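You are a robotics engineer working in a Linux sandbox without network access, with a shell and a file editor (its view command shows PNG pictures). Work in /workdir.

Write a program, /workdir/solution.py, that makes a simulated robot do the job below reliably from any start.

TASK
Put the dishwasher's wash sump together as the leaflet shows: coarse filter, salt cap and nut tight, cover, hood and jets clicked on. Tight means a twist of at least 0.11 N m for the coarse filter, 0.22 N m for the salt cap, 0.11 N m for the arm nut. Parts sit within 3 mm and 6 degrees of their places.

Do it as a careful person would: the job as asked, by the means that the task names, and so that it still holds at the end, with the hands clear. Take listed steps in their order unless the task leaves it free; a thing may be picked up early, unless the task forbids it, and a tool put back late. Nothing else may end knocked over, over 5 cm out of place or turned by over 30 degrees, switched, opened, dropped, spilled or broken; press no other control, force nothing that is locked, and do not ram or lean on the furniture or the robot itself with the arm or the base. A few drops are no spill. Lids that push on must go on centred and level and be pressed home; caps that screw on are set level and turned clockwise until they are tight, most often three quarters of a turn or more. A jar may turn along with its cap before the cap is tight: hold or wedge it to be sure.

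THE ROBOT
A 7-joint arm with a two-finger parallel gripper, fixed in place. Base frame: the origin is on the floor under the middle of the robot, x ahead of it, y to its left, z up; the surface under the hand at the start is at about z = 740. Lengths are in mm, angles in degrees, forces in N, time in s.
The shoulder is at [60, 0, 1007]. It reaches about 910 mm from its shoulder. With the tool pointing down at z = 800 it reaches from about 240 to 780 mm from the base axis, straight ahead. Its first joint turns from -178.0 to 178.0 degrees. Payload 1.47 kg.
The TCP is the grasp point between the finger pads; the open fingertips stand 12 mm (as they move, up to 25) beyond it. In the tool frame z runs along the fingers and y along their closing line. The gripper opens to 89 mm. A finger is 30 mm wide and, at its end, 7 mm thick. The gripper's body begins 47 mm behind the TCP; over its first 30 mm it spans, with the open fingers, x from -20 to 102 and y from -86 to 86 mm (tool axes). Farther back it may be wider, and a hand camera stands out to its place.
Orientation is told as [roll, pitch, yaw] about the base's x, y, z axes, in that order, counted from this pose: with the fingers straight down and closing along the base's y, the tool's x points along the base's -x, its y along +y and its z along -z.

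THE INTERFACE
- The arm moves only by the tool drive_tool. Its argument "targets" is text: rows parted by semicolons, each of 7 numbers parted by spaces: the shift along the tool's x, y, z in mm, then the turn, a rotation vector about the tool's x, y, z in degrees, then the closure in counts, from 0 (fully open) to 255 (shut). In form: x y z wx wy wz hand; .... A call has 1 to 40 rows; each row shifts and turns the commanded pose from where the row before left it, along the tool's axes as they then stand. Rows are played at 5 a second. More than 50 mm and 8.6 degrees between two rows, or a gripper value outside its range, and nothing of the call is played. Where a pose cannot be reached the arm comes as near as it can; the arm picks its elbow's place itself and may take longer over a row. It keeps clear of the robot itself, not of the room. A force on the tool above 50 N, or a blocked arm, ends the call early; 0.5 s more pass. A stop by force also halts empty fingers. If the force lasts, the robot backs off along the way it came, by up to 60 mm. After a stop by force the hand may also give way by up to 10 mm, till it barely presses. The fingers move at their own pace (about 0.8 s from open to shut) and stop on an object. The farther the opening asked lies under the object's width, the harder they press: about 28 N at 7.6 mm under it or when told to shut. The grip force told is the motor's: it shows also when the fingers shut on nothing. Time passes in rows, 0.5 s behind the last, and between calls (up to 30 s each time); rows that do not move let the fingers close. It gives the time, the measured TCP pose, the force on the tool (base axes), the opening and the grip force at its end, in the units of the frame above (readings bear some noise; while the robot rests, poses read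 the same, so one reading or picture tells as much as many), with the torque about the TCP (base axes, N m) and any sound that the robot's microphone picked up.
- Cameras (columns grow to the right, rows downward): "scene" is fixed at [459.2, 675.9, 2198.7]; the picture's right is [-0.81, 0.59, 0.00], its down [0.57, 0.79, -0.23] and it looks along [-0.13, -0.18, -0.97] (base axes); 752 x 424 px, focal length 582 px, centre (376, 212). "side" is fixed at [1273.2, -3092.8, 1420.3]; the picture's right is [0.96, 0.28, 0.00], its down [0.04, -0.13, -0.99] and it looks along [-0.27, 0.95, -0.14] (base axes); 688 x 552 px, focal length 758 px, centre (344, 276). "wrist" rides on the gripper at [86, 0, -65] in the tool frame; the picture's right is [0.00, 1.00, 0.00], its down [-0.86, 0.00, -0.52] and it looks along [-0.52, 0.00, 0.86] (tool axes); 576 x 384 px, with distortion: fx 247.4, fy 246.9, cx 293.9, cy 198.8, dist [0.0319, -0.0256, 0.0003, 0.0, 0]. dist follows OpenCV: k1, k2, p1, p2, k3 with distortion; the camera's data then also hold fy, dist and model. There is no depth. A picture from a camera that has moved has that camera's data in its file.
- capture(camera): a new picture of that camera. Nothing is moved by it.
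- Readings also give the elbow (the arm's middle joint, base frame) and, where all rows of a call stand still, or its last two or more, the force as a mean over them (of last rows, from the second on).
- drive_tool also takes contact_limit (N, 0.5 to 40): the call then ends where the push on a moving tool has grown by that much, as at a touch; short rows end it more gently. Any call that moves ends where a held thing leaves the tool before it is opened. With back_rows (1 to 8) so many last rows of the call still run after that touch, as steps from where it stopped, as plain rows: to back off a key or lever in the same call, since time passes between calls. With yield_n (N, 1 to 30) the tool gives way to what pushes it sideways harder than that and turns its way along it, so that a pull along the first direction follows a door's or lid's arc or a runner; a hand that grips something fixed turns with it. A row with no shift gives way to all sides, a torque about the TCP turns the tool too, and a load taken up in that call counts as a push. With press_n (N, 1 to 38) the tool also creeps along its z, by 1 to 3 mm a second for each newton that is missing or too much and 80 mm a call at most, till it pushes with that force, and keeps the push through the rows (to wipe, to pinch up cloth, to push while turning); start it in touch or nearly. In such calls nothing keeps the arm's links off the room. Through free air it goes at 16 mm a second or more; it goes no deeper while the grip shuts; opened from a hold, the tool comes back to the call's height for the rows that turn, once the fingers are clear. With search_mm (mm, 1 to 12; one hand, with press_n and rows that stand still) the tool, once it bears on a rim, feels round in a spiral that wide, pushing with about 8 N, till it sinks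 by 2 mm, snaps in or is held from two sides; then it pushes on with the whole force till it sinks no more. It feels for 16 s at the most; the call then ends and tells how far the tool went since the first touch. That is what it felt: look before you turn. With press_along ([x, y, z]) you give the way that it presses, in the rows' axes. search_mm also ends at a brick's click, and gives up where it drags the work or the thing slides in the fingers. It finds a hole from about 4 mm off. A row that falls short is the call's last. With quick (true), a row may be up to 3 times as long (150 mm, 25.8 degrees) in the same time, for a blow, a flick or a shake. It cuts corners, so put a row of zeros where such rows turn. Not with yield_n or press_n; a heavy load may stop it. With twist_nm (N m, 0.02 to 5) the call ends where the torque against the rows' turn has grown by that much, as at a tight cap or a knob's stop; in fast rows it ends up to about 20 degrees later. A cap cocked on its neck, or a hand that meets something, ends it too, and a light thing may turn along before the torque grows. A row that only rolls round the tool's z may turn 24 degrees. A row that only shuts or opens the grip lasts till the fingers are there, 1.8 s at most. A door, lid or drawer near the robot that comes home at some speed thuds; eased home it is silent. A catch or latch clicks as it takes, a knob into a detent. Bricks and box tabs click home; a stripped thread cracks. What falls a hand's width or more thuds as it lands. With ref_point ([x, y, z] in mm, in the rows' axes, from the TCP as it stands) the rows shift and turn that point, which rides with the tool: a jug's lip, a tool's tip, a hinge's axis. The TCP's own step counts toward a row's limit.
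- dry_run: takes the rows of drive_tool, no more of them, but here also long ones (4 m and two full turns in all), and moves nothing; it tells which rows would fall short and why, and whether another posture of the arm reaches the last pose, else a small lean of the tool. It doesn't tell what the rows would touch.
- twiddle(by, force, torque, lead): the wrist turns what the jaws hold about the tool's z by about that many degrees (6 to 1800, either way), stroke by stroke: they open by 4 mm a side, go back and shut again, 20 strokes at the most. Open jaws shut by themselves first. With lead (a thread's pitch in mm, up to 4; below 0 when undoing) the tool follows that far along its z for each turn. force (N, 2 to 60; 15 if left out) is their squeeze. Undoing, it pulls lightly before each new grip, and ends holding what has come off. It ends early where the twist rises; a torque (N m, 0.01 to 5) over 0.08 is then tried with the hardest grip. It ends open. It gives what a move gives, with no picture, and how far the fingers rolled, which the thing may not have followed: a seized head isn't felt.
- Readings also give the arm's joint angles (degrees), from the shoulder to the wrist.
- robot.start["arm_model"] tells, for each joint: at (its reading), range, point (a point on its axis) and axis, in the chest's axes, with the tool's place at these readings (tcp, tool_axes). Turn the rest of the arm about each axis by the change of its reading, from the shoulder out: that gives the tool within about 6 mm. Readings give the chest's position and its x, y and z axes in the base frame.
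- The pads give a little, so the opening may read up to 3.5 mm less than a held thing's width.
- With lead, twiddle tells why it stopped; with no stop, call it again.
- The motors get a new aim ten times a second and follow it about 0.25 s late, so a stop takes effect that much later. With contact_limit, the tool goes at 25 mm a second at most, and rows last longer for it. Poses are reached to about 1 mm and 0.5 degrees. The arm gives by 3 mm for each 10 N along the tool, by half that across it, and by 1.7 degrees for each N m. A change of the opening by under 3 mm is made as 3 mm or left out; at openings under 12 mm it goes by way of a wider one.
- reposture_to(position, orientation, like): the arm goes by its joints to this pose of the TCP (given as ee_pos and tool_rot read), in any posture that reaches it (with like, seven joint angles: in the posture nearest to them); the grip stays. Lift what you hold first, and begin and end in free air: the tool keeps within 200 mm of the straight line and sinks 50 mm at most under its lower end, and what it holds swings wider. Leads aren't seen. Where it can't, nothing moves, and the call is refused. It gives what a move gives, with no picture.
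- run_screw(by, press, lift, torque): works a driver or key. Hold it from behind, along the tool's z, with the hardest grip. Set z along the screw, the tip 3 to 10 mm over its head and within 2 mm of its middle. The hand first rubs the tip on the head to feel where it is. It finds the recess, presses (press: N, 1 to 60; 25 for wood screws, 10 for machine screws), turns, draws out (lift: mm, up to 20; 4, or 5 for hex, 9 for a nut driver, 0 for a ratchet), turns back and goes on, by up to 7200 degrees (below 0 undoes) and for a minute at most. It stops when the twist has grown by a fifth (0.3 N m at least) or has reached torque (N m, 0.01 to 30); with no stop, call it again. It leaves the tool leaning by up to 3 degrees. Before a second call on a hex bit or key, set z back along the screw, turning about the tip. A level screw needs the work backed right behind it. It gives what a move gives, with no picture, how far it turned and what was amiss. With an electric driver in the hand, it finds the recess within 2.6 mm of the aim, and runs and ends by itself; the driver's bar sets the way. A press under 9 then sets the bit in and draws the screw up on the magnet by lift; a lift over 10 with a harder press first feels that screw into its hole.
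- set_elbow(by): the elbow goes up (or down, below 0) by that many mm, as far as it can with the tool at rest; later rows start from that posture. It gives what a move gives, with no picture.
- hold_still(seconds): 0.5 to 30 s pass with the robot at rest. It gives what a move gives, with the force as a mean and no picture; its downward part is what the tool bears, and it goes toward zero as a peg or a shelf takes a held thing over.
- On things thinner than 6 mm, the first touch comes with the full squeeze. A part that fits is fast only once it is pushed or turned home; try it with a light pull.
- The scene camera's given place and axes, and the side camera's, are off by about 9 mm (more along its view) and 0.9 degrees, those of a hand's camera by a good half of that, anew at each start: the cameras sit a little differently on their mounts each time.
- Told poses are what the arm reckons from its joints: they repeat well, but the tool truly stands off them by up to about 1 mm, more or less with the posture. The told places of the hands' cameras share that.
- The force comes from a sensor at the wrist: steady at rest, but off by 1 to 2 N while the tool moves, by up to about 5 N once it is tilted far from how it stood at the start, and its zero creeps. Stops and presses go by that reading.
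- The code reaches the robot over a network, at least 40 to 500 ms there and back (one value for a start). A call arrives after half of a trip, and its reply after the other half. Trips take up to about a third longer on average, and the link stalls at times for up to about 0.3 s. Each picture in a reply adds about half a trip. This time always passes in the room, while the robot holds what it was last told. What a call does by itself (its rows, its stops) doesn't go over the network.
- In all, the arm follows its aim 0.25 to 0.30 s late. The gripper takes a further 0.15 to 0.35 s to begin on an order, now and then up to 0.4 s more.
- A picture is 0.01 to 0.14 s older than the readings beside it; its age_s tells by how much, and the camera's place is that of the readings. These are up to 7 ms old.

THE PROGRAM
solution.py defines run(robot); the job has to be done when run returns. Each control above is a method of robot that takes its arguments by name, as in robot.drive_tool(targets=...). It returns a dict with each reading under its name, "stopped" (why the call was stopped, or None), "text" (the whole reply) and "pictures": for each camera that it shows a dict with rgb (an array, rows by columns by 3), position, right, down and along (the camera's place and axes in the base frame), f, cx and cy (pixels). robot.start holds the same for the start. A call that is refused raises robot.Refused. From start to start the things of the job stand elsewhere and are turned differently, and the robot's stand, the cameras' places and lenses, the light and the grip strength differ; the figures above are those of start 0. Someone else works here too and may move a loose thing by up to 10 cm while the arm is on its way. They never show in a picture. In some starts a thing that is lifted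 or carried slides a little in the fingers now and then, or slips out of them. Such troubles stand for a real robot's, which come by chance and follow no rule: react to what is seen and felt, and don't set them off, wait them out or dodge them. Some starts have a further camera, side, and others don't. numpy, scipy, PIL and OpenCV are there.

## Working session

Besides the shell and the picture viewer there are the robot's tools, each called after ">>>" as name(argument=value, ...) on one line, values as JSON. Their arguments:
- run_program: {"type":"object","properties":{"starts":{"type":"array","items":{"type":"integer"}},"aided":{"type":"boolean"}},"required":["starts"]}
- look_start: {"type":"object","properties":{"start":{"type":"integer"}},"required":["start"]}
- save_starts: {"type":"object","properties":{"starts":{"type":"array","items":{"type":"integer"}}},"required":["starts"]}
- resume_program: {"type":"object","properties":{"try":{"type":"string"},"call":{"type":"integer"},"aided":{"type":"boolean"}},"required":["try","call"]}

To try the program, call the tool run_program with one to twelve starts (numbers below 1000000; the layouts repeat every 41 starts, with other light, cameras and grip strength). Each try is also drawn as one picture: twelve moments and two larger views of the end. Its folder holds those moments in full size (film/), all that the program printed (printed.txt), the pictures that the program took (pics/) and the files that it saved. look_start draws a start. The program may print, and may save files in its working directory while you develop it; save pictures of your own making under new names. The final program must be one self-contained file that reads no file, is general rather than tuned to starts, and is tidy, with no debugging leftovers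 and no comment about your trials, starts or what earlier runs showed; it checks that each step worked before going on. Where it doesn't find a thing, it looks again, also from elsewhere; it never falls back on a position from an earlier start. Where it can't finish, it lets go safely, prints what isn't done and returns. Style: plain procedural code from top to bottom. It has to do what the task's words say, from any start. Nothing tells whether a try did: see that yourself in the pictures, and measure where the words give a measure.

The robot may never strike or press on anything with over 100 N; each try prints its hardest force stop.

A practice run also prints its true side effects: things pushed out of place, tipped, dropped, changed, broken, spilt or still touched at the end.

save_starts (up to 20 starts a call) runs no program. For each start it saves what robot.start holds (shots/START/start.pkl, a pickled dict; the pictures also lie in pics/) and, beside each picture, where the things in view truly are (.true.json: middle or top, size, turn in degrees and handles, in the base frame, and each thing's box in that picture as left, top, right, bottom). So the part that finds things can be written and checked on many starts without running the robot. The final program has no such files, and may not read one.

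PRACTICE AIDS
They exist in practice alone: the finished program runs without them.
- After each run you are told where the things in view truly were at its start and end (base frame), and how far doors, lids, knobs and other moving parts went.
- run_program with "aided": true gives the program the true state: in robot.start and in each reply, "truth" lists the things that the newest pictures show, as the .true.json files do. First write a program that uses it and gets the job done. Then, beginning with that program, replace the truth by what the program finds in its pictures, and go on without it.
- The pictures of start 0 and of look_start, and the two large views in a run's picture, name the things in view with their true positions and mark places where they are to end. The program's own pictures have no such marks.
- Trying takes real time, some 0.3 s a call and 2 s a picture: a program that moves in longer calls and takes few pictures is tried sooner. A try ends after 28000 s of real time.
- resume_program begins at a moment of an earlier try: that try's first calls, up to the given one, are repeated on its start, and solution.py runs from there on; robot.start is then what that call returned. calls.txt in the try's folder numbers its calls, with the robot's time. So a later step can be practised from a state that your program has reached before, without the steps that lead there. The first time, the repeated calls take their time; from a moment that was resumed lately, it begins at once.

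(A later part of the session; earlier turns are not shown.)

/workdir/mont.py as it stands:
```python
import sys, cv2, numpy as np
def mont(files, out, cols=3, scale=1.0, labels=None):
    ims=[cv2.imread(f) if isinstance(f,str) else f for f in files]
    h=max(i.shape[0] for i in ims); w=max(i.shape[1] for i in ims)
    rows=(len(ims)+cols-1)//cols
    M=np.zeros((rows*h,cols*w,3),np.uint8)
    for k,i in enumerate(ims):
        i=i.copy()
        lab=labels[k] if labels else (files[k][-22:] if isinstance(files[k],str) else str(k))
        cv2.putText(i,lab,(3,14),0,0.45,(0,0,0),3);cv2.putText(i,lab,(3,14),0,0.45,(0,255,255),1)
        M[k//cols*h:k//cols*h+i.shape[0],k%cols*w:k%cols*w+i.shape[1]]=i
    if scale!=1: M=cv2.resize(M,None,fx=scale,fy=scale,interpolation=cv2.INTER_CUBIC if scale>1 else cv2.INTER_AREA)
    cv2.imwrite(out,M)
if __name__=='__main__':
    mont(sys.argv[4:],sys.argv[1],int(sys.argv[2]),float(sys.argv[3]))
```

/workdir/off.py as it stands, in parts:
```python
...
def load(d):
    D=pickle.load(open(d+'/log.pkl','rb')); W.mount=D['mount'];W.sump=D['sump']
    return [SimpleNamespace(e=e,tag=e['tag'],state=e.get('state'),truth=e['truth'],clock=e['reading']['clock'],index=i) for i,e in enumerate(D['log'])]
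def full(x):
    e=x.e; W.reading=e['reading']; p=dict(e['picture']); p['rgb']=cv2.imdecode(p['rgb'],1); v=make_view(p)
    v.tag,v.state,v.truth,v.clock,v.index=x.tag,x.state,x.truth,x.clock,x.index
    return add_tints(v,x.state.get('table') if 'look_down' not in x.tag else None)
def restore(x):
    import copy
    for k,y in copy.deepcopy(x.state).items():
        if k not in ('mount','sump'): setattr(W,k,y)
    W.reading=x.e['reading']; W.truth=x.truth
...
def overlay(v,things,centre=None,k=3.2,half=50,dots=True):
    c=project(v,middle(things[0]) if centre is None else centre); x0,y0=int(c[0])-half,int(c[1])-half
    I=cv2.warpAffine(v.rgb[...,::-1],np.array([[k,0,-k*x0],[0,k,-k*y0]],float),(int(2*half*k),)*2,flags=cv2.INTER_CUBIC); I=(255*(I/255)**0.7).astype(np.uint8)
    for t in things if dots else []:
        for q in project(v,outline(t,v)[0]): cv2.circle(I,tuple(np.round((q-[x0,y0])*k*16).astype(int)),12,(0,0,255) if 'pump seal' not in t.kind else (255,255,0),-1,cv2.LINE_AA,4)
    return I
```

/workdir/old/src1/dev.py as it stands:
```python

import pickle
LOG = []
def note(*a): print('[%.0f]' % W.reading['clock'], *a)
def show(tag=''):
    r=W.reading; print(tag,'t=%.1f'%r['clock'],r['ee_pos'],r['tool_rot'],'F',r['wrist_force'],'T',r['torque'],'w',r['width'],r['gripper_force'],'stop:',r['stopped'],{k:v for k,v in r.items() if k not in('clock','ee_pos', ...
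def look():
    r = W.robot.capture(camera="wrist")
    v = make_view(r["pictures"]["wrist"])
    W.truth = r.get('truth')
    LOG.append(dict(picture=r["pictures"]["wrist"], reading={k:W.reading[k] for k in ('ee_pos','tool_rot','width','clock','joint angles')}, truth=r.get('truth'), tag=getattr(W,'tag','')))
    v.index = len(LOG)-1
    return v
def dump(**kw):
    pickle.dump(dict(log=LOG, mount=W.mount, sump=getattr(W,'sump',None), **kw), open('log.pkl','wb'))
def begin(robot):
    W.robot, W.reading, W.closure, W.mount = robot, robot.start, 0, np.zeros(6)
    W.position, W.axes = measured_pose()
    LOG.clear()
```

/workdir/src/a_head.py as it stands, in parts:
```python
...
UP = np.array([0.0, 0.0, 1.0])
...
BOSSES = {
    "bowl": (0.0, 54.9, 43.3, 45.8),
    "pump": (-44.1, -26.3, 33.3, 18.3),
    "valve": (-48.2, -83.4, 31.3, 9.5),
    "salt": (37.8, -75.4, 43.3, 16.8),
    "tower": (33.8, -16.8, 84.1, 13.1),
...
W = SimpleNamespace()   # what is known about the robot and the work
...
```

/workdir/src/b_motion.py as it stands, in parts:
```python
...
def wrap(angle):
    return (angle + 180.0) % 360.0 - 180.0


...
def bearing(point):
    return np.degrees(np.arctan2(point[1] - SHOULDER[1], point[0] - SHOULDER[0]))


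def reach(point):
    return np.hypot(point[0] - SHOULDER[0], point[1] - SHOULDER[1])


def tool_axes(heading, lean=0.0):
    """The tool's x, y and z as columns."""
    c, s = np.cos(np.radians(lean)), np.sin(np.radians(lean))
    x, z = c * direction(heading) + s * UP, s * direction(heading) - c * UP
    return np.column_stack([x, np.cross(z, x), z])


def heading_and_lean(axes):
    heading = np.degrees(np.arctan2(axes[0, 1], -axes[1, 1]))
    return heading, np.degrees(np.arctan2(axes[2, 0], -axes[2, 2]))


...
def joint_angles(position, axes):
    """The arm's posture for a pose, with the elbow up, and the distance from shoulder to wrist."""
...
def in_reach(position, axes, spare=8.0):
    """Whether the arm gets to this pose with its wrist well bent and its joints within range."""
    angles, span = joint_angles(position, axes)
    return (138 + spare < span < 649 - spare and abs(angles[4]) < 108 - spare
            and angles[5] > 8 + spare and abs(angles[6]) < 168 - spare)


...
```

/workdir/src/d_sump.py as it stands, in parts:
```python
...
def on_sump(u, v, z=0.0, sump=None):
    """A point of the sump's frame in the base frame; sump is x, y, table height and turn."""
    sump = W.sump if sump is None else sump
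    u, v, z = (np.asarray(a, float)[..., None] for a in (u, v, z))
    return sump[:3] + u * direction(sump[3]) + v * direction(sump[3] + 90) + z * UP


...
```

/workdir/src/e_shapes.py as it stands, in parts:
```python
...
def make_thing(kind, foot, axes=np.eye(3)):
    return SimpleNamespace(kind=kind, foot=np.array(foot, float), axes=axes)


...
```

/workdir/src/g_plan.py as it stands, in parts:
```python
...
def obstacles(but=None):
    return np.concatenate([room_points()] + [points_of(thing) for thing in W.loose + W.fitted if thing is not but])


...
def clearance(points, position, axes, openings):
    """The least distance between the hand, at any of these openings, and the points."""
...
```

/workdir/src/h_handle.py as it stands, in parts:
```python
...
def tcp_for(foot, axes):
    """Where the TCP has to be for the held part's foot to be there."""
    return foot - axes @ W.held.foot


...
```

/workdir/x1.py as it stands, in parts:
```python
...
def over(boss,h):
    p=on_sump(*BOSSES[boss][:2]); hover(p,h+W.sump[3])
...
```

View /workdir/m.png

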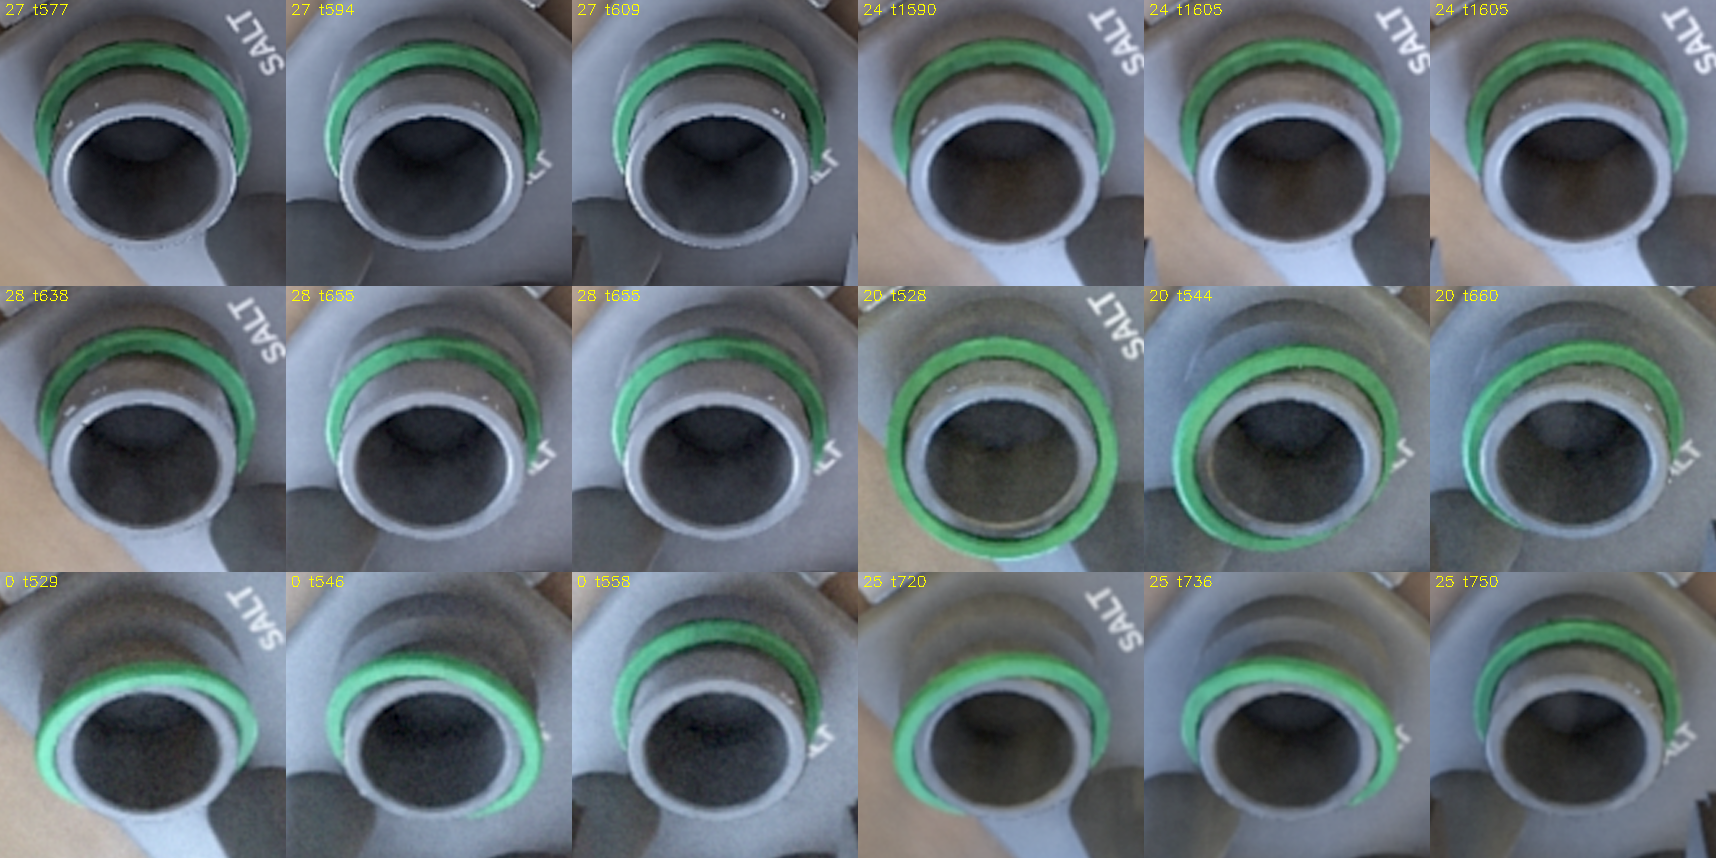

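```bash
cd /workdir; awk '/pick impeller/{f=1} /pick pump seal/{f=0} f' runs/031_start24/notes.txt | grep -v "flip" | cut -c1-170 | head -70
```

```text
[333] pick impeller [183. 279.   0.] tilt 0 heading 38 lean 20
[344] sight impeller 0.22 TRUE[ 0.7 10.7 -0. ] t0
[344] LOST the impeller is not where it was
[380] missing ['impeller'] set()
[380] pick impeller [180. 279.   0.] tilt 0 heading -2 lean 30
[386] sight impeller 0.31 TRUE[ 0.5 14.1 -0. ] t0
[392] LOST the fingers met something at the impeller
[428] missing ['impeller'] {'impeller'}
[428]   likely [184. 284.  17.] 0.448 TRUE[ 3.7  9.1 -0. ] t0
[428]   likely [172. 252.  23.] 0.232 TRUE[15.7 41.1 -6. ] t0
[428]   likely [ 68. 304.  17.] 0.112 TRUE[119.7 -10.8  -0. ] t0
[442] inspect impeller [189. 294.  17.] tilt 0 score 0.58 TRUE[-1.1 -0.4 -0. ] t0
[442] pick impeller [189. 294.   0.] tilt 0 heading -2 lean 38
[453] sight impeller 0.53 TRUE[-1.2 -0.2 -0. ] t0
[462] set aside impeller [ 56. 211.  53.] heading -6 lean 38 of 38
[465] LOST the impeller slipped out of the fingers
[466] STOP stopped in row 1: the held thing left the tool; the commanded pose is  0.0 [558.3, 420.1, 850.4] [-0.7, 0.3, -0.1]
[498] missing ['impeller'] {'impeller'}
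[498]   likely [168. 212.  23.] 0.421 TRUE[ -0.4  -0.9 -10. ] t113
[498]   likely [156. 180.  23.] 0.159 TRUE[ 11.6  31.1 -10. ] t113
[498]   likely [ 68. 304.  17.] 0.111 TRUE[ 99.7 -92.8  -4. ] t113
[505] NARROW WAY 10 True False
[518] NARROW WAY 10 True False
[528] inspect impeller [168. 211.  15.] tilt 115 score 0.56 TRUE[-0.8 -0.1 -1.9] t113
[528] pick impeller [175. 225.  22.] tilt 115 heading -116 lean -21
[528] NARROW WAY 9.901515171153978 True False
[557] LOST the fingers met something at the impeller
[594] missing ['impeller'] {'impeller'}
[594]   likely [168. 212.  23.] 0.419 TRUE[ -0.4  -0.9 -10. ] t113
[594]   likely [156. 180.  23.] 0.157 TRUE[ 11.6  31.1 -10. ] t113
[594]   likely [ 68. 304.  17.] 0.112 TRUE[ 99.7 -92.8  -4. ] t113
[600] NARROW WAY 10 True False
[614] NARROW WAY 10 True False
[624] inspect impeller [168. 211.  15.] tilt 116 score 0.55 TRUE[-0.7 -0.1 -2. ] t113
[624] pick impeller [175. 225.  22.] tilt 116 heading 64 lean 20
[624] NARROW WAY 10 True False
[654] set aside impeller [138.  83.  42.] heading 72 lean -4 of -95
[688] inspect impeller [139.  86.  15.] tilt 113 score 0.52 TRUE[-0.7  0.5 -1.5] t113
[688] pick impeller [144. 101.  21.] tilt 113 heading 73 lean 0
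[705] set aside impeller [140.  81.  38.] heading 87 lean -23 of -114
[718] NARROW WAY 10 True False
[744] inspect impeller [141.  85.  15.] tilt 116 score 0.53 TRUE[-1.2  0.2 -2.2] t113
[744] pick impeller [142. 100.  23.] tilt 116 heading -96 lean -21
[744] NARROW WAY 9.323534500313158 True False
[769] LOST the fingers met something at the impeller
[806] missing ['impeller'] {'impeller'}
[806]   likely [140.  92.  23.] 0.311 TRUE[  0.4  -5.9 -10. ] t113
[806]   likely [ 68. 304.  17.] 0.114 TRUE[  72.7 -217.8   -4. ] t113
[806]   likely [140.  56.  17.] 0.091 TRUE[ 0.4 30.1 -4. ] t113
[823] inspect impeller [141.  85.  15.] tilt 117 score 0.53 TRUE[-0.4  0.7 -2.3] t113
[823] pick impeller [143. 101.  23.] tilt 117 heading 83 lean 7
[841] set aside impeller [  42. -306.   38.] heading 35 lean -19 of -110
[890] inspect impeller [  49. -297.   16.] tilt 101 score 0.47 TRUE[-0.2  0.3 -0.6] t97
[890] pick impeller [  64. -289.   19.] tilt 101 heading 28 lean 7
[905] LOST the fingers met something at the impeller
[944] missing ['impeller'] {'impeller'}
[944]   likely [  52. -292.   23.] 0.402 TRUE[-3.1 -4.7 -8. ] t97
[944]   likely [  72. -320.   17.] 0.149 TRUE[-23.1  23.2  -2. ] t97
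[944]   likely [  32. -320.   17.] 0.118 TRUE[16.9 23.3 -2. ] t97
[962] inspect impeller [  48. -298.   16.] tilt 99 score 0.43 TRUE[ 0.7  1.  -1. ] t97
[962] pick impeller [  63. -290.   19.] tilt 99 heading -163 lean -7
[982] LOST the fingers met something at the impeller
[1024] missing ['impeller'] {'impeller'}
[1024]   likely [  56. -296.   23.] 0.4 TRUE[-7.1 -0.7 -8. ] t97
[1024]   likely [  44. -264.   23.] 0.148 TRUE[  5.  -32.7  -8. ] t97
[1024]   likely [ 68. 304.  17.] 0.113 TRUE[ -18.3 -600.8   -2. ] t97
[1045] inspect impeller [  50. -297.   16.] tilt 100 score 0.49 TRUE[-0.7  0.6 -0.8] t97
[1045] pick impeller [  64. -289.   19.] tilt 100 heading 28 lean 7
[1060] LOST the fingers met something at the impeller
[1101] missing ['impeller'] {'impeller'}
```

```bash
cd /workdir; for s in 24 26 29; do echo == $s; grep -B9 -A12 "does not click" runs/031_start$s/notes.txt | grep -v "flip\|likely" | cut -c1-190; done; echo; grep -B5 -A8 "met something" runs/031_start29/notes.txt | cut -c1-170
```

```text
== 24
[2014] in hand 0.37 -> 0.50 False [-0.5  0.  -0.5] tilt 0 16.0 TRUE[-0.4  0.8  0.1] t0 TRUE[-0.4  0.3 -0.4] t0
[2014] arm yaw 90.6 0.29 TRUE[-0.5  1.1 -0. ] t0 y92
[2024] inserted to 103.2 of 105 [-0.3  1.1  0.1]
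12.2:2 12.1:3 11.6:5 11.3:7 10.8:8 10.5:9 10.3:11 10.1:13 [2034] heard snap
9.5:14 [2039] pick spray jet [ 141. -114.    0.] tilt 0 heading -111 lean 0
[2043] sight spray jet 0.69 TRUE[-0.4  0.4 -0. ] t0
[2058] in hand -0.02 -> 0.38 True [-1.5  0.  -0.5] tilt 0 15.5 TRUE[0.1 0.1 1.6] t0 TRUE[ 0.1 -1.4  1.1] t0
[2058] arm yaw 90.4 0.28 TRUE[-0.5  0.1 -0. ] t0 y90
[2068] inserted to 104.9 of 105 [-0.8  1.   0.4]
11.5:1 10.5:2 10.0:4 9.3:5 9.0:6 8.4:7 4.2:4 4.0:4 3.5:6 3.0:7 2.7:8 2.3:9 1.9:10 1.5:13 [2089] LOST a jet does not click on
[2094] set aside spray jet [-11. 181.  28.] heading 147 lean 0 of 0
[2139] inspect spray jet [-11. 181.   8.] tilt 0 score 0.62 TRUE[-0.8  0.2 -0. ] t0
[2139] pick spray jet [-11. 181.   0.] tilt 0 heading 142 lean 0
[2146] sight spray jet 0.7 TRUE[-0.7  0.2 -0. ] t0
[2167] in hand 0.53 -> 0.53 False [0. 0. 0.] tilt 0 15.5 TRUE[ 0.4 -0.3  0.3] t0 TRUE[ 0.4 -0.3  0.3] t0
[2167] arm yaw 89.8 0.28 TRUE[-0.5  0.1 -0. ] t0 y90
[2178] inserted to 103.9 of 105 [-0.4  0.9  1.2]
10.2:-0 9.1:-0 7.8:1 7.0:2 6.6:3 5.8:4 5.6:5 5.0:7 4.8:7 4.2:9 3.7:11 3.4:12 [2193] heard snap
2.7:13 [2204] END 16
== 26
[944] inserted to 115.4 of 113.9 [-1.3  0.5 -0.2]
|260 F2,0 T0.01 |520 F2,1 T0.01 |780 F3,1 T0.03 |1040 F2,1 T0.00 |1300 F3,1 T0.00 |1560 F3,1 T0.03 |1820 F3,1 T-0.01 |2080 F2,1 T0.02 |2340 F3,1 T0.01 [1061] STOP stopped in row 11: the torq
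|2406 F0,0 T-0.16 0.17 0.18 0.18 0.20 [1073] tight after 2412.2782698521214
[1076] SITS arm nut score 0.70 against 0.56 TRUE[-0.2 -1.  -0. ] t0
[1076] pick spray jet [ -25. -195.    0.] tilt 0 heading -137 lean 0
[1086] sight spray jet 0.69 TRUE[ 0.  -0.9 -0. ] t0
[1107] in hand 0.24 -> 0.24 False [0. 0. 0.] tilt 0 16.0 TRUE[ 0.5  1.3 -0.1] t0 TRUE[ 0.5  1.3 -0.1] t0
[1107] arm yaw 90.3 0.44 TRUE[ 0.8 -1.  -0. ] t0 y91
[1118] inserted to 104.4 of 105 [-0.4 -0.3  2.2]
12.4:3 11.7:5 11.2:6 10.5:8 10.1:10 9.9:11 5.3:7 4.7:8 4.2:10 4.0:12 3.8:13 3.2:16 2.9:17 2.6:19 [1142] LOST a jet does not click on
[1146] set aside spray jet [ -25. -195.   29.] heading -162 lean 0 of 0
[1179] inspect spray jet [ -25. -194.    8.] tilt 0 score 0.68 TRUE[-0.5 -0.7 -0. ] t0
[1179] pick spray jet [ -25. -194.    0.] tilt 0 heading -137 lean 0
[1189] sight spray jet 0.7 TRUE[-0.2 -0.6 -0. ] t0
[1209] in hand 0.37 -> 0.37 False [0. 0. 0.] tilt 0 16.0 TRUE[-0.6  0.7  0.1] t0 TRUE[-0.6  0.7  0.1] t0
[1209] arm yaw 90.7 0.45 TRUE[-0.2  0.  -0. ] t0 y90
[1219] inserted to 103.7 of 105 [-0.6  0.6  0.4]
11.2:1 9.3:1 8.6:1 7.6:3 7.1:4 6.3:6 5.8:7 5.4:9 5.0:10 4.3:12 4.0:13 [1236] heard snap
3.4:14 [1241] pick spray jet [-179. -318.    0.] tilt 0 heading 55 lean 0
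[1248] sight spray jet 0.68 TRUE[-0.5 -1.1 -0. ] t0
[1272] in hand 0.03 -> 0.47 True [-1.5 -0.  -0.5] tilt 0 16.0 TRUE[0.2 0.9 0.2] t0 TRUE[ 0.3 -0.6 -0.3] t0
== 29
[905] inserted to 114.2 of 113.9 [0.9 0.3 0.6]
|260 F0,-0 T0.03 |520 F1,0 T0.01 |780 F0,0 T0.00 |1040 F1,0 T0.01 |1300 F1,1 T0.01 |1560 F1,0 T0.02 |1820 F0,3 T0.01 |2080 F1,1 T0.01 [995] STOP stopped in row 11: the torque grew by the amo
|2147 F1,1 T-0.13 0.15 0.14 0.18 0.18 0.14 0.16 0.17 0.16 0.18 0.18 0.18 0.26 [1013] tight after 2165.8106361504574
[1015] SITS arm nut score 0.71 against 0.51 TRUE[-0.  -0.4  0. ] t0
[1015] pick spray jet [ -37. -175.    0.] tilt 0 heading -148 lean 0
[1026] sight spray jet 0.74 TRUE[ 0.1 -0.3  0. ] t0
[1046] in hand 0.23 -> 0.37 False [ 0.5 -0.   1.5] tilt 0 15.6 TRUE[-0.3  0.2 -0.4] t0 TRUE[ 0.1 -0.1  1.1] t0
[1046] arm yaw 90.5 0.36 TRUE[-0.  -1.4  0. ] t0 y90
[1053] inserted to 106.0 of 105 [0.6 0.7 2.1]
11.5:3 11.0:5 10.5:6 10.2:7 10.0:9 9.8:10 9.4:12 9.1:13 8.6:14 8.3:16 8.1:16 7.6:19 7.3:21 7.1:22 [1073] LOST a jet does not click on
[1077] set aside spray jet [ -55. -180.   29.] heading 96 lean 0 of 0
[1106] inspect spray jet [ -54. -179.    8.] tilt 0 score 0.70 TRUE[ 0.3 -0.5  0. ] t0
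[1106] pick spray jet [ -54. -179.    0.] tilt 0 heading 91 lean 0
[1112] sight spray jet 0.71 TRUE[ 0.4 -0.7  0. ] t0
[1124] in hand 0.23 -> 0.23 False [0. 0. 0.] tilt 0 15.6 TRUE[ 1.1 -1.   0.4] t0 TRUE[ 1.1 -1.   0.4] t0
[1124] arm yaw 90.3 0.36 TRUE[-0.  -0.4  0. ] t0 y90
[1133] inserted to 102.1 of 105 [0.4 0.2 0.7]
10.7:1 9.1:2 8.2:4 7.7:5 7.2:6 6.7:7 6.3:8 5.9:10 5.8:11 5.4:12 5.0:14 [1146] heard snap
4.0:15 [1151] pick spray jet [  81. -225.    0.] tilt 0 heading 39 lean 0
[1154] sight spray jet 0.71 TRUE[ 0.1 -1.1  0. ] t0
[1172] in hand 0.33 -> 0.48 True [-0.5 -0.  -0.5] tilt 0 15.6 TRUE[-0.4  0.7  0.4] t0 TRUE[-0.   0.4 -0.1] t0

[137] in hand 0.68 -> 0.68 False [0. 0. 0.] tilt 0 47.5 TRUE[-0.  -0.2  0.2] t0 TRUE[-0.  -0.2  0.2] t0
[147] inserted to 12.4 of 12 [0.3 0.2 0.4]
[150] SITS fine filter score 0.77 against 0.62 TRUE[ 0.6 -0.2  0.2] t0
[150] pick filter plate [-99. 280.   0.] tilt 0 heading 150 lean 0
[153] sight filter plate 0.65 TRUE[ 0.3 -1.  -0.4] t0
[160] LOST the fingers met something at the filter plate
[190] missing ['filter plate'] set()
[190] pick filter plate [-124.  226.    0.] tilt 0 heading 27 lean 0
[198] sight filter plate 0.68 TRUE[-0.8 -0.7 -0.4] t0
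[213] in hand 0.50 -> 0.50 False [0. 0. 0.] tilt 0 56.1 TRUE[ 1.3 -0.2  0.4] t0 TRUE[ 1.3 -0.2  0.4] t0
[218] inserted to 43.3 of 39 [-0.2 -0.3  0.4]
[230] STOP stopped in row 3: it sank and bears again, or is held from two sides;  56.1 [343.5, 506.4, 809.1] [1.4, 2.2, 1.3]
[230] SEARCH stopped in row 3: it sank and bears again, or is held from two sides; the commanded pose is now the measured one [343.5, 506.4, 809.1] [1.4 2.2 1.3]
[231] inserted to 37.3 of 39 [0.4 0.8 1.3]
```

```bash
cd /workdir; cat runs/02[89]_*/notes.txt runs/03*/notes.txt | grep -o "sight [a-z ]* [-0-9.]* TRUE.*" | python -c "
import sys,re,collections,numpy as np
D=collections.defaultdict(list)
for l in sys.stdin:
    m=re.match(r'sight ([a-z ]*) ([-0-9.]+) TRUE\[(.*?)\]',l)
    e=np.array(m[3].split(),float); D[m[1]].append((float(m[2]),np.hypot(*e[:2])))
for k,v in D.items():
    ok=sorted(s for s,e in v if e<2.5); print(k,len(ok),ok[:6],'BAD',[(s,round(e)) for s,e in v if e>=2.5])
"; grep -h "leaflet" runs/031_*/notes.txt | cut -c1-170; awk '/pick impeller/{f=1} /pick pump seal/{f=0} f' runs/031_start25/notes.txt | grep -v "flip\|likely" | cut -c1-170 | head -30; grep -c ELBOW runs/031_*/notes.txt; grep -h "SHORT\|REFUSED" runs/031_*/notes.txt | cut -c1-150
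```

```text
fine filter 30 [0.7, 0.7, 0.71, 0.71, 0.71, 0.72] BAD [(0.07, 59), (0.08, 66), (0.11, 62)]
filter plate 25 [0.62, 0.63, 0.64, 0.64, 0.64, 0.64] BAD [(0.04, 77)]
coarse filter 25 [0.62, 0.63, 0.63, 0.64, 0.64, 0.65] BAD []
check valve 24 [0.48, 0.53, 0.53, 0.54, 0.55, 0.56] BAD []
impeller 23 [0.34, 0.36, 0.43, 0.44, 0.45, 0.46] BAD [(0.22, 11), (0.31, 14), (0.11, 78)]
pump seal 17 [0.74, 0.75, 0.75, 0.75, 0.75, 0.76] BAD []
valve hood 20 [0.7, 0.7, 0.71, 0.71, 0.71, 0.71] BAD []
pump cover 24 [0.62, 0.62, 0.64, 0.67, 0.68, 0.68] BAD [(0.2, 94)]
salt seal 23 [0.77, 0.78, 0.78, 0.78, 0.79, 0.79] BAD []
salt cap 15 [0.71, 0.74, 0.74, 0.75, 0.75, 0.76] BAD []
bearing ring 20 [0.81, 0.81, 0.82, 0.82, 0.83, 0.83] BAD []
spray arm 20 [0.5, 0.51, 0.53, 0.54, 0.54, 0.55] BAD [(0.1, 37), (0.51, 3)]
arm nut 15 [0.61, 0.62, 0.62, 0.65, 0.66, 0.67] BAD []
spray jet 51 [0.65, 0.66, 0.66, 0.66, 0.67, 0.68] BAD []
[92] leaflet (185.0, 26.0, -1.0) [('impeller', [107.0, 18.0, 0.0], 0.43)] 16
[90] leaflet (207.5, 83.0, -5.0) [] 16
[111] leaflet (187.5, -28.0, -7.0) [('impeller', [81.0, 223.0, 0.0], 0.46)] 16
[98] leaflet (192.5, 2.0, -1.0) [('impeller', [-53.0, 152.0, 0.0], 0.46)] 16
[101] leaflet (195.0, -64.0, 5.0) [('impeller', [13.0, 268.0, 0.0], 0.44)] 16
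[115] leaflet (202.5, 38.0, -2.0) [('impeller', [-6.0, 273.0, 0.0], 0.41)] 16
[102] leaflet (200.0, 2.0, 1.0) [('impeller', [183.0, 279.0, 0.0], 0.27)] 16
[98] leaflet (205.0, -34.0, -1.0) [('impeller', [124.0, 119.0, 0.0], 0.5)] 16
[118] leaflet (195.0, 26.0, 4.0) [('impeller', [113.0, 225.0, 0.0], 0.43), ('check valve', [-204.0, -84.0, 0.0], 0.41)] 16
[96] leaflet (210.0, 41.0, -3.0) [('check valve', [-170.0, -295.0, 0.0], 0.45), ('impeller', [159.0, 242.0, 0.0], 0.44)] 16
[102] leaflet (180.0, -25.0, 2.0) [('impeller', [115.0, 39.0, 0.0], 0.47)] 16
[91] leaflet (197.5, -43.0, 6.0) [('impeller', [198.0, 234.0, 0.0], 0.41), ('check valve', [-85.0, -24.0, 0.0], 0.39)] 16
[331] pick impeller [124. 119.   0.] tilt 0 heading -88 lean 0
[336] sight impeller 0.45 TRUE[-0.4 -0.6  0. ] t0
[346] STOP stopped in row 4: the held thing left the tool; the commanded pose is  0.0 [626.9, 229.8, 878.3] [0.7, -0.6, 0.4]
[346] LOST the impeller slipped out of the fingers
[376] missing ['impeller'] {'fine filter', 'impeller'}
[391] inspect impeller [113. 117.  15.] tilt 116 score 0.53 TRUE[-0.4 -0.4 -2.1] t113
[391] pick impeller [126. 125.  22.] tilt 116 heading 31 lean 0
[406] set aside impeller [137. 127.  37.] heading 68 lean -25 of -116
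[418] NARROW WAY 9.170744059954197 True False
[446] inspect impeller [139. 133.  16.] tilt 101 score 0.63 TRUE[-0.4 -0.6 -0.6] t97
[446] pick impeller [145. 149.  19.] tilt 101 heading -112 lean -14
[471] set aside impeller [138. 117.  44.] heading 83 lean 62 of 87
[523] inspect impeller [141. 137.  17.] tilt 0 score 0.55 TRUE[-0.8 -0.7  0. ] t0
[523] pick impeller [141. 137.   0.] tilt 0 heading 143 lean 0
[528] sight impeller 0.58 TRUE[-0.9 -0.1  0. ] t0
[548] in hand 0.45 -> 0.45 False [0. 0. 0.] tilt 0 14.0 TRUE[-0.5 -0.1 -0.4] t0 TRUE[-0.5 -0.1 -0.4] t0
[556] inserted to 30.7 of 12 [ 0.2 -0.2  0.8]
[559] STOP stopped in row 3: it sank and bears again, or is held from two sides;  14.0 [458.9, 82.4, 801.1] [0.0, -0.2, 1.4]
[559] SEARCH stopped in row 3: it sank and bears again, or is held from two sides; the commanded pose is now the measured one [458.9, 82.4, 801.1] [ 0.  -0.2  1.4]
[560] inserted to 11.7 of 12 [ 0.1 -0.1  1.2]
[563] SITS impeller score 0.84 against 0.68 TRUE[-0.7 -0.8  0. ] t0
runs/031_start0/notes.txt:0
runs/031_start11/notes.txt:0
runs/031_start20/notes.txt:2
runs/031_start21/notes.txt:8
runs/031_start22/notes.txt:0
runs/031_start23/notes.txt:11
runs/031_start24/notes.txt:11
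runs/031_start25/notes.txt:0
runs/031_start26/notes.txt:2
runs/031_start27/notes.txt:0
runs/031_start28/notes.txt:0
runs/031_start29/notes.txt:0
[426] REFUSED
[453] REFUSED
[498] REFUSED
[550] REFUSED
[564] REFUSED
[79] REFUSED
```

```bash
cd /workdir; cat > x2.py <<'EOF'
from off import *
ims=[]
def imp(x):
    t=[t for t in x.truth if 'impeller' in t['name']][0]; return t
for s,tags in ((24,('impeller sight','impeller look_round')),(25,('impeller look_round',)),(0,('impeller sight',)),(22,('impeller sight',))):
    L=load('runs/031_start%d'%s)
    X=[x for x in L if x.tag in tags]
    for x in X[:9 if s==24 else 7]:
        restore(x); v=full(x)
        try: t=imp(x)
        except: continue
        th=make_thing('impeller',np.array(t['centre'])-17*UP)
        I=overlay(v,[th],dots=t['tilt']==0 and len(ims)%2==0,k=4,half=35)
        cv2.putText(I,'%d t%.0f'%(s,x.clock),(4,14),0,0.5,(0,255,255),1); ims.append(I)
mont(ims[:18],'m.png',6,labels=['']*18)
EOF
timeout 200 python x2.py
```

```text
(no output)
```

View /workdir/m.png

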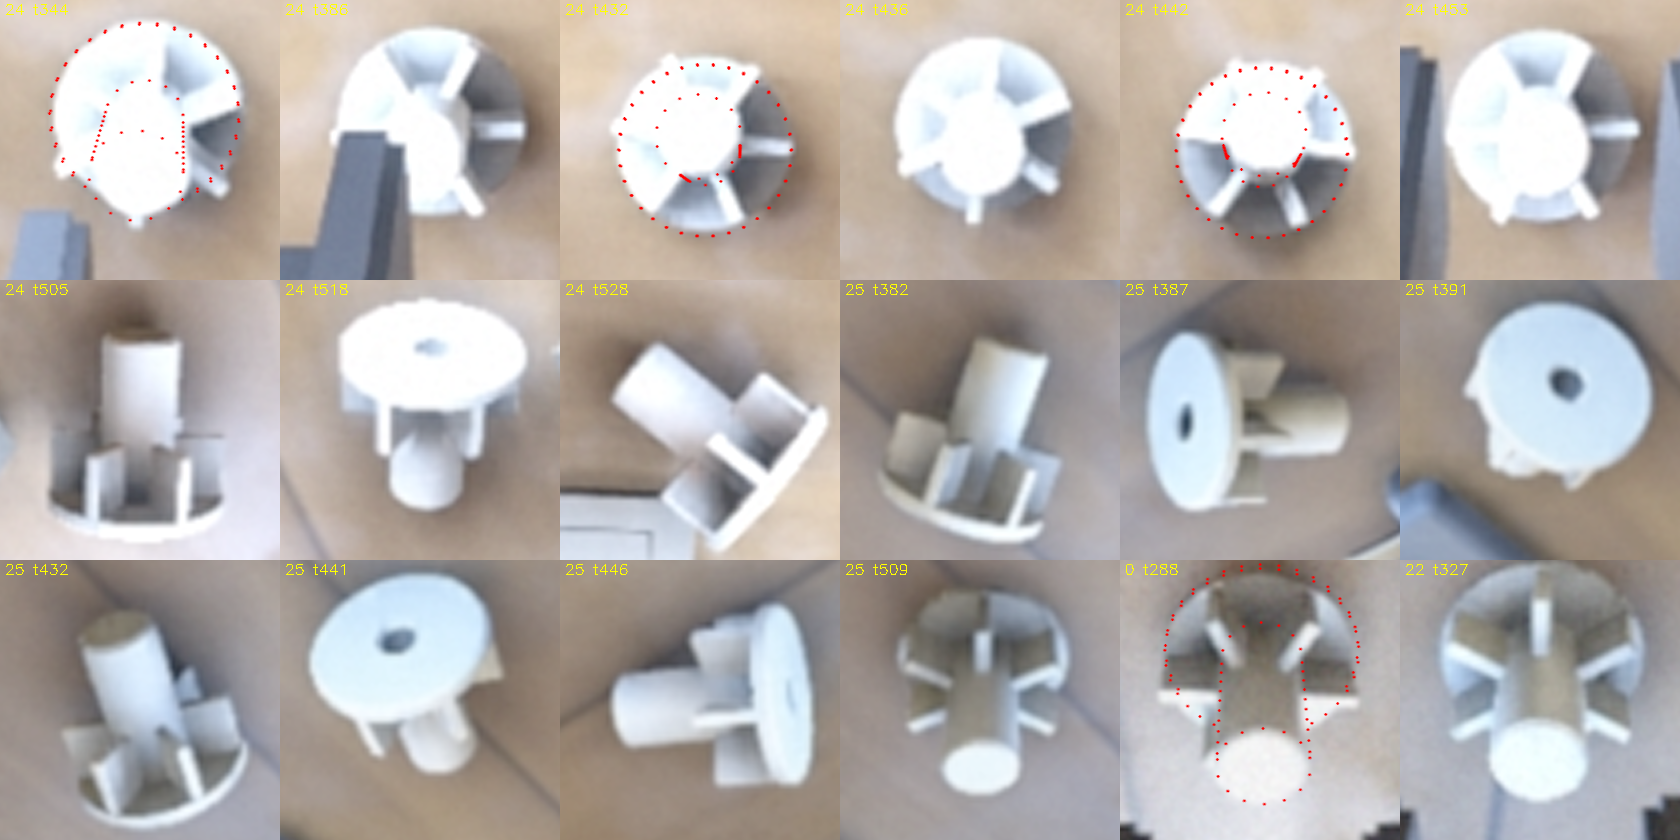

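```bash
cd /workdir; for s in 21 23 24 26 20; do echo == $s; grep -B1 "ELBOW\|REFUSED" runs/031_start$s/notes.txt | grep -v "^--" | cut -c1-110 | head -24; done; grep -l REFUSED runs/031_*/notes.txt
```

```text
== 21
[354] seal off by [-0.03  0.07 -0.  ] down 2.2
[365] ELBOW [-33.9, -14.3, 81.1, 135.7, 19.3, 48.3, 113.6]
[366] pick valve hood [ -76. -270.    0.] tilt 0 heading -160 lean 0
[369] ELBOW [-93.9, -24.4, 108.1, 131.6, 33.4, 45.7, 105.8]
[369] sight valve hood 0.75 TRUE[-0.5  0.1 -0.5] t0
[383] ELBOW [-58.1, -12.6, 98.7, 138.5, 19.6, 41.2, 90.9]
[401] pick pump cover [257. 281.   0.] tilt 0 heading -5 lean 45
[408] ELBOW [-73.7, -53.6, 131.9, 76.5, 15.8, 25.4, 32.9]
[420] set aside pump cover [122. 230.  35.] heading 71 lean 45 of 45
[430] ELBOW [-66.6, -35.2, 113.2, 100.6, 83.4, 67.7, -99.2]
[440] pick pump cover [125. 239.   0.] tilt 0 heading 76 lean 0
[444] ELBOW [-69.9, -70.1, 107.1, 71.8, 65.5, 81.1, -78.0]
[444] sight pump cover 0.71 TRUE[-0.3  0.6  0. ] t0
[464] ELBOW [-38.7, -12.4, 86.5, 136.7, 17.6, 45.3, 115.0]
[485] pick salt seal [  32. -203.    9.] tilt 0 heading -147 lean 35
[488] ELBOW [-96.1, -58.5, 116.9, 88.5, 22.7, 84.2, 120.3]
== 23
[288] sight check valve 0.65 TRUE[ 1.  -0.2  0. ] t0
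[306] ELBOW [94.4, -0.8, -40.1, 136.8, -0.5, 44.0, 119.7]
[416] seal off by [ 0.24  0.03 -0.  ] down 1.7
[426] REFUSED
[427] pick valve hood [109. -88.   0.] tilt 0 heading -14 lean 0
[436] ELBOW [-80.5, -42.2, 118.0, 96.5, 40.0, 66.7, -4.6]
[438] sight valve hood 0.71 TRUE[ 0.4 -0.8 -0.5] t0
[453] REFUSED
[473] pick pump cover [124. 262.   0.] tilt 0 heading -85 lean -10
[483] ELBOW [-80.8, -69.0, 112.6, 42.5, 69.3, 89.5, 100.3]
[494] set aside pump cover [ 80. 228.  33.] heading -85 lean -10 of -10
[498] REFUSED
[508] pick pump cover [ 80. 226.   0.] tilt 0 heading -85 lean 0
[513] ELBOW [-63.8, -68.8, 110.6, 69.0, 62.3, 79.9, 93.7]
[513] sight pump cover 0.83 TRUE[-0.  -0.1 -0. ] t0
[528] ELBOW [-37.5, -16.5, 97.9, 132.5, 22.5, 47.2, 125.2]
[548] pick salt seal [  31. -238.    9.] tilt 0 heading -90 lean 35
[550] REFUSED
[550] sight salt seal 0.8 TRUE[ 0.3 -0.2  0.2] t0
[564] REFUSED
[580] seal off by [ 0.14  0.15 -0.  ] down 4.3
[592] ELBOW [-61.7, -39.1, 106.5, 115.3, 44.0, 60.2, 103.9]
[605] pick salt cap [ 127. -165.    0.] tilt 0 heading -131 lean 0
[610] ELBOW [-88.9, -52.9, 116.6, 94.7, 51.1, 65.9, 100.2]
== 24
[1401] seal off by [ 1.12 -0.23 -0.  ] down 5.8
[1415] ELBOW [-72.0, -34.4, 90.6, 128.9, 41.5, 58.4, 118.7]
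[1416] pick valve hood [ -42. -298.    0.] tilt 0 heading -163 lean 0
[1419] ELBOW [-88.7, -35.1, 91.6, 138.5, 47.4, 51.4, 115.7]
[1423] ELBOW [-108.2, -35.4, 94.2, 136.3, 47.3, 51.9, 115.6]
[1423] sight valve hood 0.7 TRUE[ 0.   0.6 -0.5] t0
[1439] ELBOW [-77.2, -39.0, 91.9, 135.1, 49.6, 55.7, 91.5]
[1462] pick pump cover [-35. 205.   0.] tilt 0 heading -85 lean 0
[1468] ELBOW [-85.4, -50.7, 113.7, 94.9, 49.5, 68.7, 100.7]
[1470] sight pump cover 0.68 TRUE[-0.6  1.  -0. ] t0
[1486] ELBOW [-73.6, -44.5, 90.1, 128.4, 51.5, 63.7, 112.6]
[1517] pick salt seal [ -24. -181.    9.] tilt 0 heading -106 lean 35
[1521] ELBOW [-86.9, -58.4, 99.7, 124.5, 28.8, 65.8, 98.7]
[1521] sight salt seal 0.81 TRUE[-0.4 -0.2  0.2] t0
[1536] ELBOW [-77.3, -39.6, 105.7, 142.7, 22.7, 12.8, 49.8]
[1578] seal off by [ 0.41 -0.62 -0.  ] down 6.5
[1589] ELBOW [-97.2, -44.1, 101.9, 115.7, 49.5, 63.8, 106.7]
[1605] pick salt cap [127.   5.   0.] tilt 0 heading -109 lean 0
[1610] ELBOW [-115.2, -51.6, 112.7, 83.8, 48.2, 76.6, 103.8]
[1612] sight salt cap 0.74 TRUE[-0.9  0.3 -0. ] t0
[1628] ELBOW [-99.9, -32.8, 107.8, 116.3, 37.3, 58.7, 34.6]
== 26
[620] sight salt seal 0.79 TRUE[ 0.3 -1.2  0.2] t0
[643] ELBOW [108.2, -65.6, -95.0, 93.5, -33.2, 97.6, -111.8]
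[662] seal off by [ 0.16 -0.09 -0.  ] down 4.1
[676] ELBOW [44.4, -0.3, -52.8, 131.2, -0.4, 49.2, 116.7]
== 20
[471] sight salt seal 0.8 TRUE[ 0.1 -0.1  0.2] t0
[491] ELBOW [103.7, -64.4, -96.8, 91.3, -32.3, 97.5, -113.0]
[512] seal off by [ 0.31  0.14 -0.  ] down 3.2
[526] ELBOW [27.2, 1.9, -42.4, 129.2, 1.8, 49.4, 108.3]
runs/031_start23/notes.txt
runs/031_start25/notes.txt
```

```bash
cd /workdir; cat > x2.py <<'EOF'
from off import *
for s in (0,20,21,23,24,28):
    L=load('runs/031_start%d'%s)
    print('start',s,W.sump.round(),'swing',round(W.sump[3]-bearing(W.sump)),round(reach(W.sump)))
    for kind,boss in (('pump seal','pump'),('salt seal','salt')):
        x=[x for x in L if x.tag==kind+' check_grip'][-1]; restore(x)
        pts=obstacles(); over=on_sump(*BOSSES[boss][:3])+2*UP; out=[]
        for h in (-150,-125,-90,-50,-20,0,20,40,55,70,100,130,150):
            a=tool_axes(W.sump[3]+h,35); p=tcp_for(over,a)
            m=min(clearance(pts[np.linalg.norm(pts[:,:2]-over[:2],axis=1)>30],p,a,[12]),20); q=joint_angles(p,a)[0]
            out.append('%d:%.0f/%.0f,%.0f%s'%(h,m,q[4],q[5],'' if in_reach(p,a) and in_reach(p+90*UP,a) else '!'))
        print(' ',kind[:4],'used %.0f'%wrap(heading_and_lean(x.state['axes'])[0]-W.sump[3]),' '.join(out))
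EOF
timeout 200 python x2.py
```

```text
start 0 [314. 469. 740.  45.] swing -17 534
  pump used -125 -150:-9/-5,88! -125:17/-17,81 -90:20/-34,64 -50:13/-61,39 -20:9/-94,18 0:8/-167,12! 20:16/-180,14! 40:20/101,15! 55:19/78,25 70:16/64,35 100:-0/44,54 130:-14/29,72 150:-5/21,81
  salt used -32 -150:-17/-9,100! -125:-14/-20,87 -90:-3/-36,65 -50:-1/-61,36 -20:17/-97,14! 0:20/-170,13! 20:20/141,12! 40:20/76,20 55:20/63,31 70:20/54,43 100:19/38,64 130:9/26,84 150:3/18,96
start 20 [453. -40. 740.   0.] swing 6 395
  pump used -131 -150:-11/-17,69! -125:17/-30,61 -90:20/-52,46 -50:11/-97,21 -20:7/159,8! 0:6/154,10! 20:13/99,20 40:20/74,32 55:19/61,40 70:15/50,48 100:-2/33,61 130:-15/19,70 150:-8/10,74!
  salt used 125 -150:-18/-19,76 -125:-13/-31,65 -90:-3/-53,45 -50:-1/-95,18 -20:17/159,17! 0:20/140,11! 20:20/85,22 40:20/65,35 55:20/54,45 70:20/45,54 100:19/30,69 130:8/16,81 150:1/8,85!
start 21 [349. 362. 740.  45.] swing -6 463
  pump used 43 -150:-11/-10,77! -125:17/-22,70 -90:18/-42,54 -50:11/-77,31 -20:7/-132,12! 0:5/-167,3! 20:11/133,12! 40:18/89,23 55:18/72,32 70:16/59,41 100:-2/40,57 130:-15/25,70 150:-9/16,77!
  salt used 137 -150:-18/-13,86! -125:-15/-25,75 -90:-6/-44,54 -50:-1/-76,27 -20:17/-155,12! 0:20/-178,16! 20:20/105,14! 40:20/73,27 55:20/61,38 70:20/51,48 100:20/35,67 130:10/21,82 150:3/13,90!
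start 23 [278. 434. 740.  45.] swing -18 485
  pump used 47 -150:-11/-4,82! -125:17/-16,76! -90:17/-33,62 -50:14/-62,39 -20:7/-98,20 0:5/-159,10! 20:8/-165,9! 40:17/112,15! 55:17/86,24 70:17/70,33 100:-2/47,51 130:-15/31,66 150:-10/22,75
  salt used -41 -150:-18/-8,91! -125:-13/-20,81 -90:-2/-37,62 -50:-1/-64,36 -20:17/-103,14! 0:20/-179,15! 20:20/154,12! 40:20/85,19 55:20/69,30 70:20/58,40 100:18/40,60 130:8/26,77 150:3/18,87
start 24 [504. 210. 740.   0.] swing -25 491
  pump used 55 -150:-9/-1,84! -125:17/-12,79! -90:20/-29,66 -50:14/-55,44 -20:9/-85,25 0:6/-126,12! 20:10/135,7! 40:19/138,11! 55:20/96,19 70:20/76,29 100:-0/52,47 130:-15/34,63 150:-8/25,72
  salt used -34 -150:-16/-5,92! -125:-14/-16,84 -90:-4/-33,66 -50:-1/-59,40 -20:17/-89,19 0:20/-161,13! 20:20/177,15! 40:20/99,15! 55:20/76,25 70:20/63,36 100:20/44,56 130:10/29,73 150:3/21,83
start 28 [385. 470. 740.  45.] swing -10 571
  pump used -132 -150:-10/-9,92! -125:17/-20,82 -90:18/-37,62 -50:11/-65,35 -20:7/-106,14! 0:5/-180,16! 20:11/152,13! 40:18/85,20 55:18/69,30 70:17/57,41 100:-2/40,61 130:-15/26,79 150:-8/18,89
  salt used 112 -150:-15/-12,114! -125:-14/-22,92 -90:-5/-38,65 -50:-1/-61,34 -20:18/-105,12! 0:20/-179,10! 20:20/102,11! 40:20/65,26 55:20/55,38 70:20/48,49 100:20/34,74 130:11/24,103! 150:3/17,112!
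```

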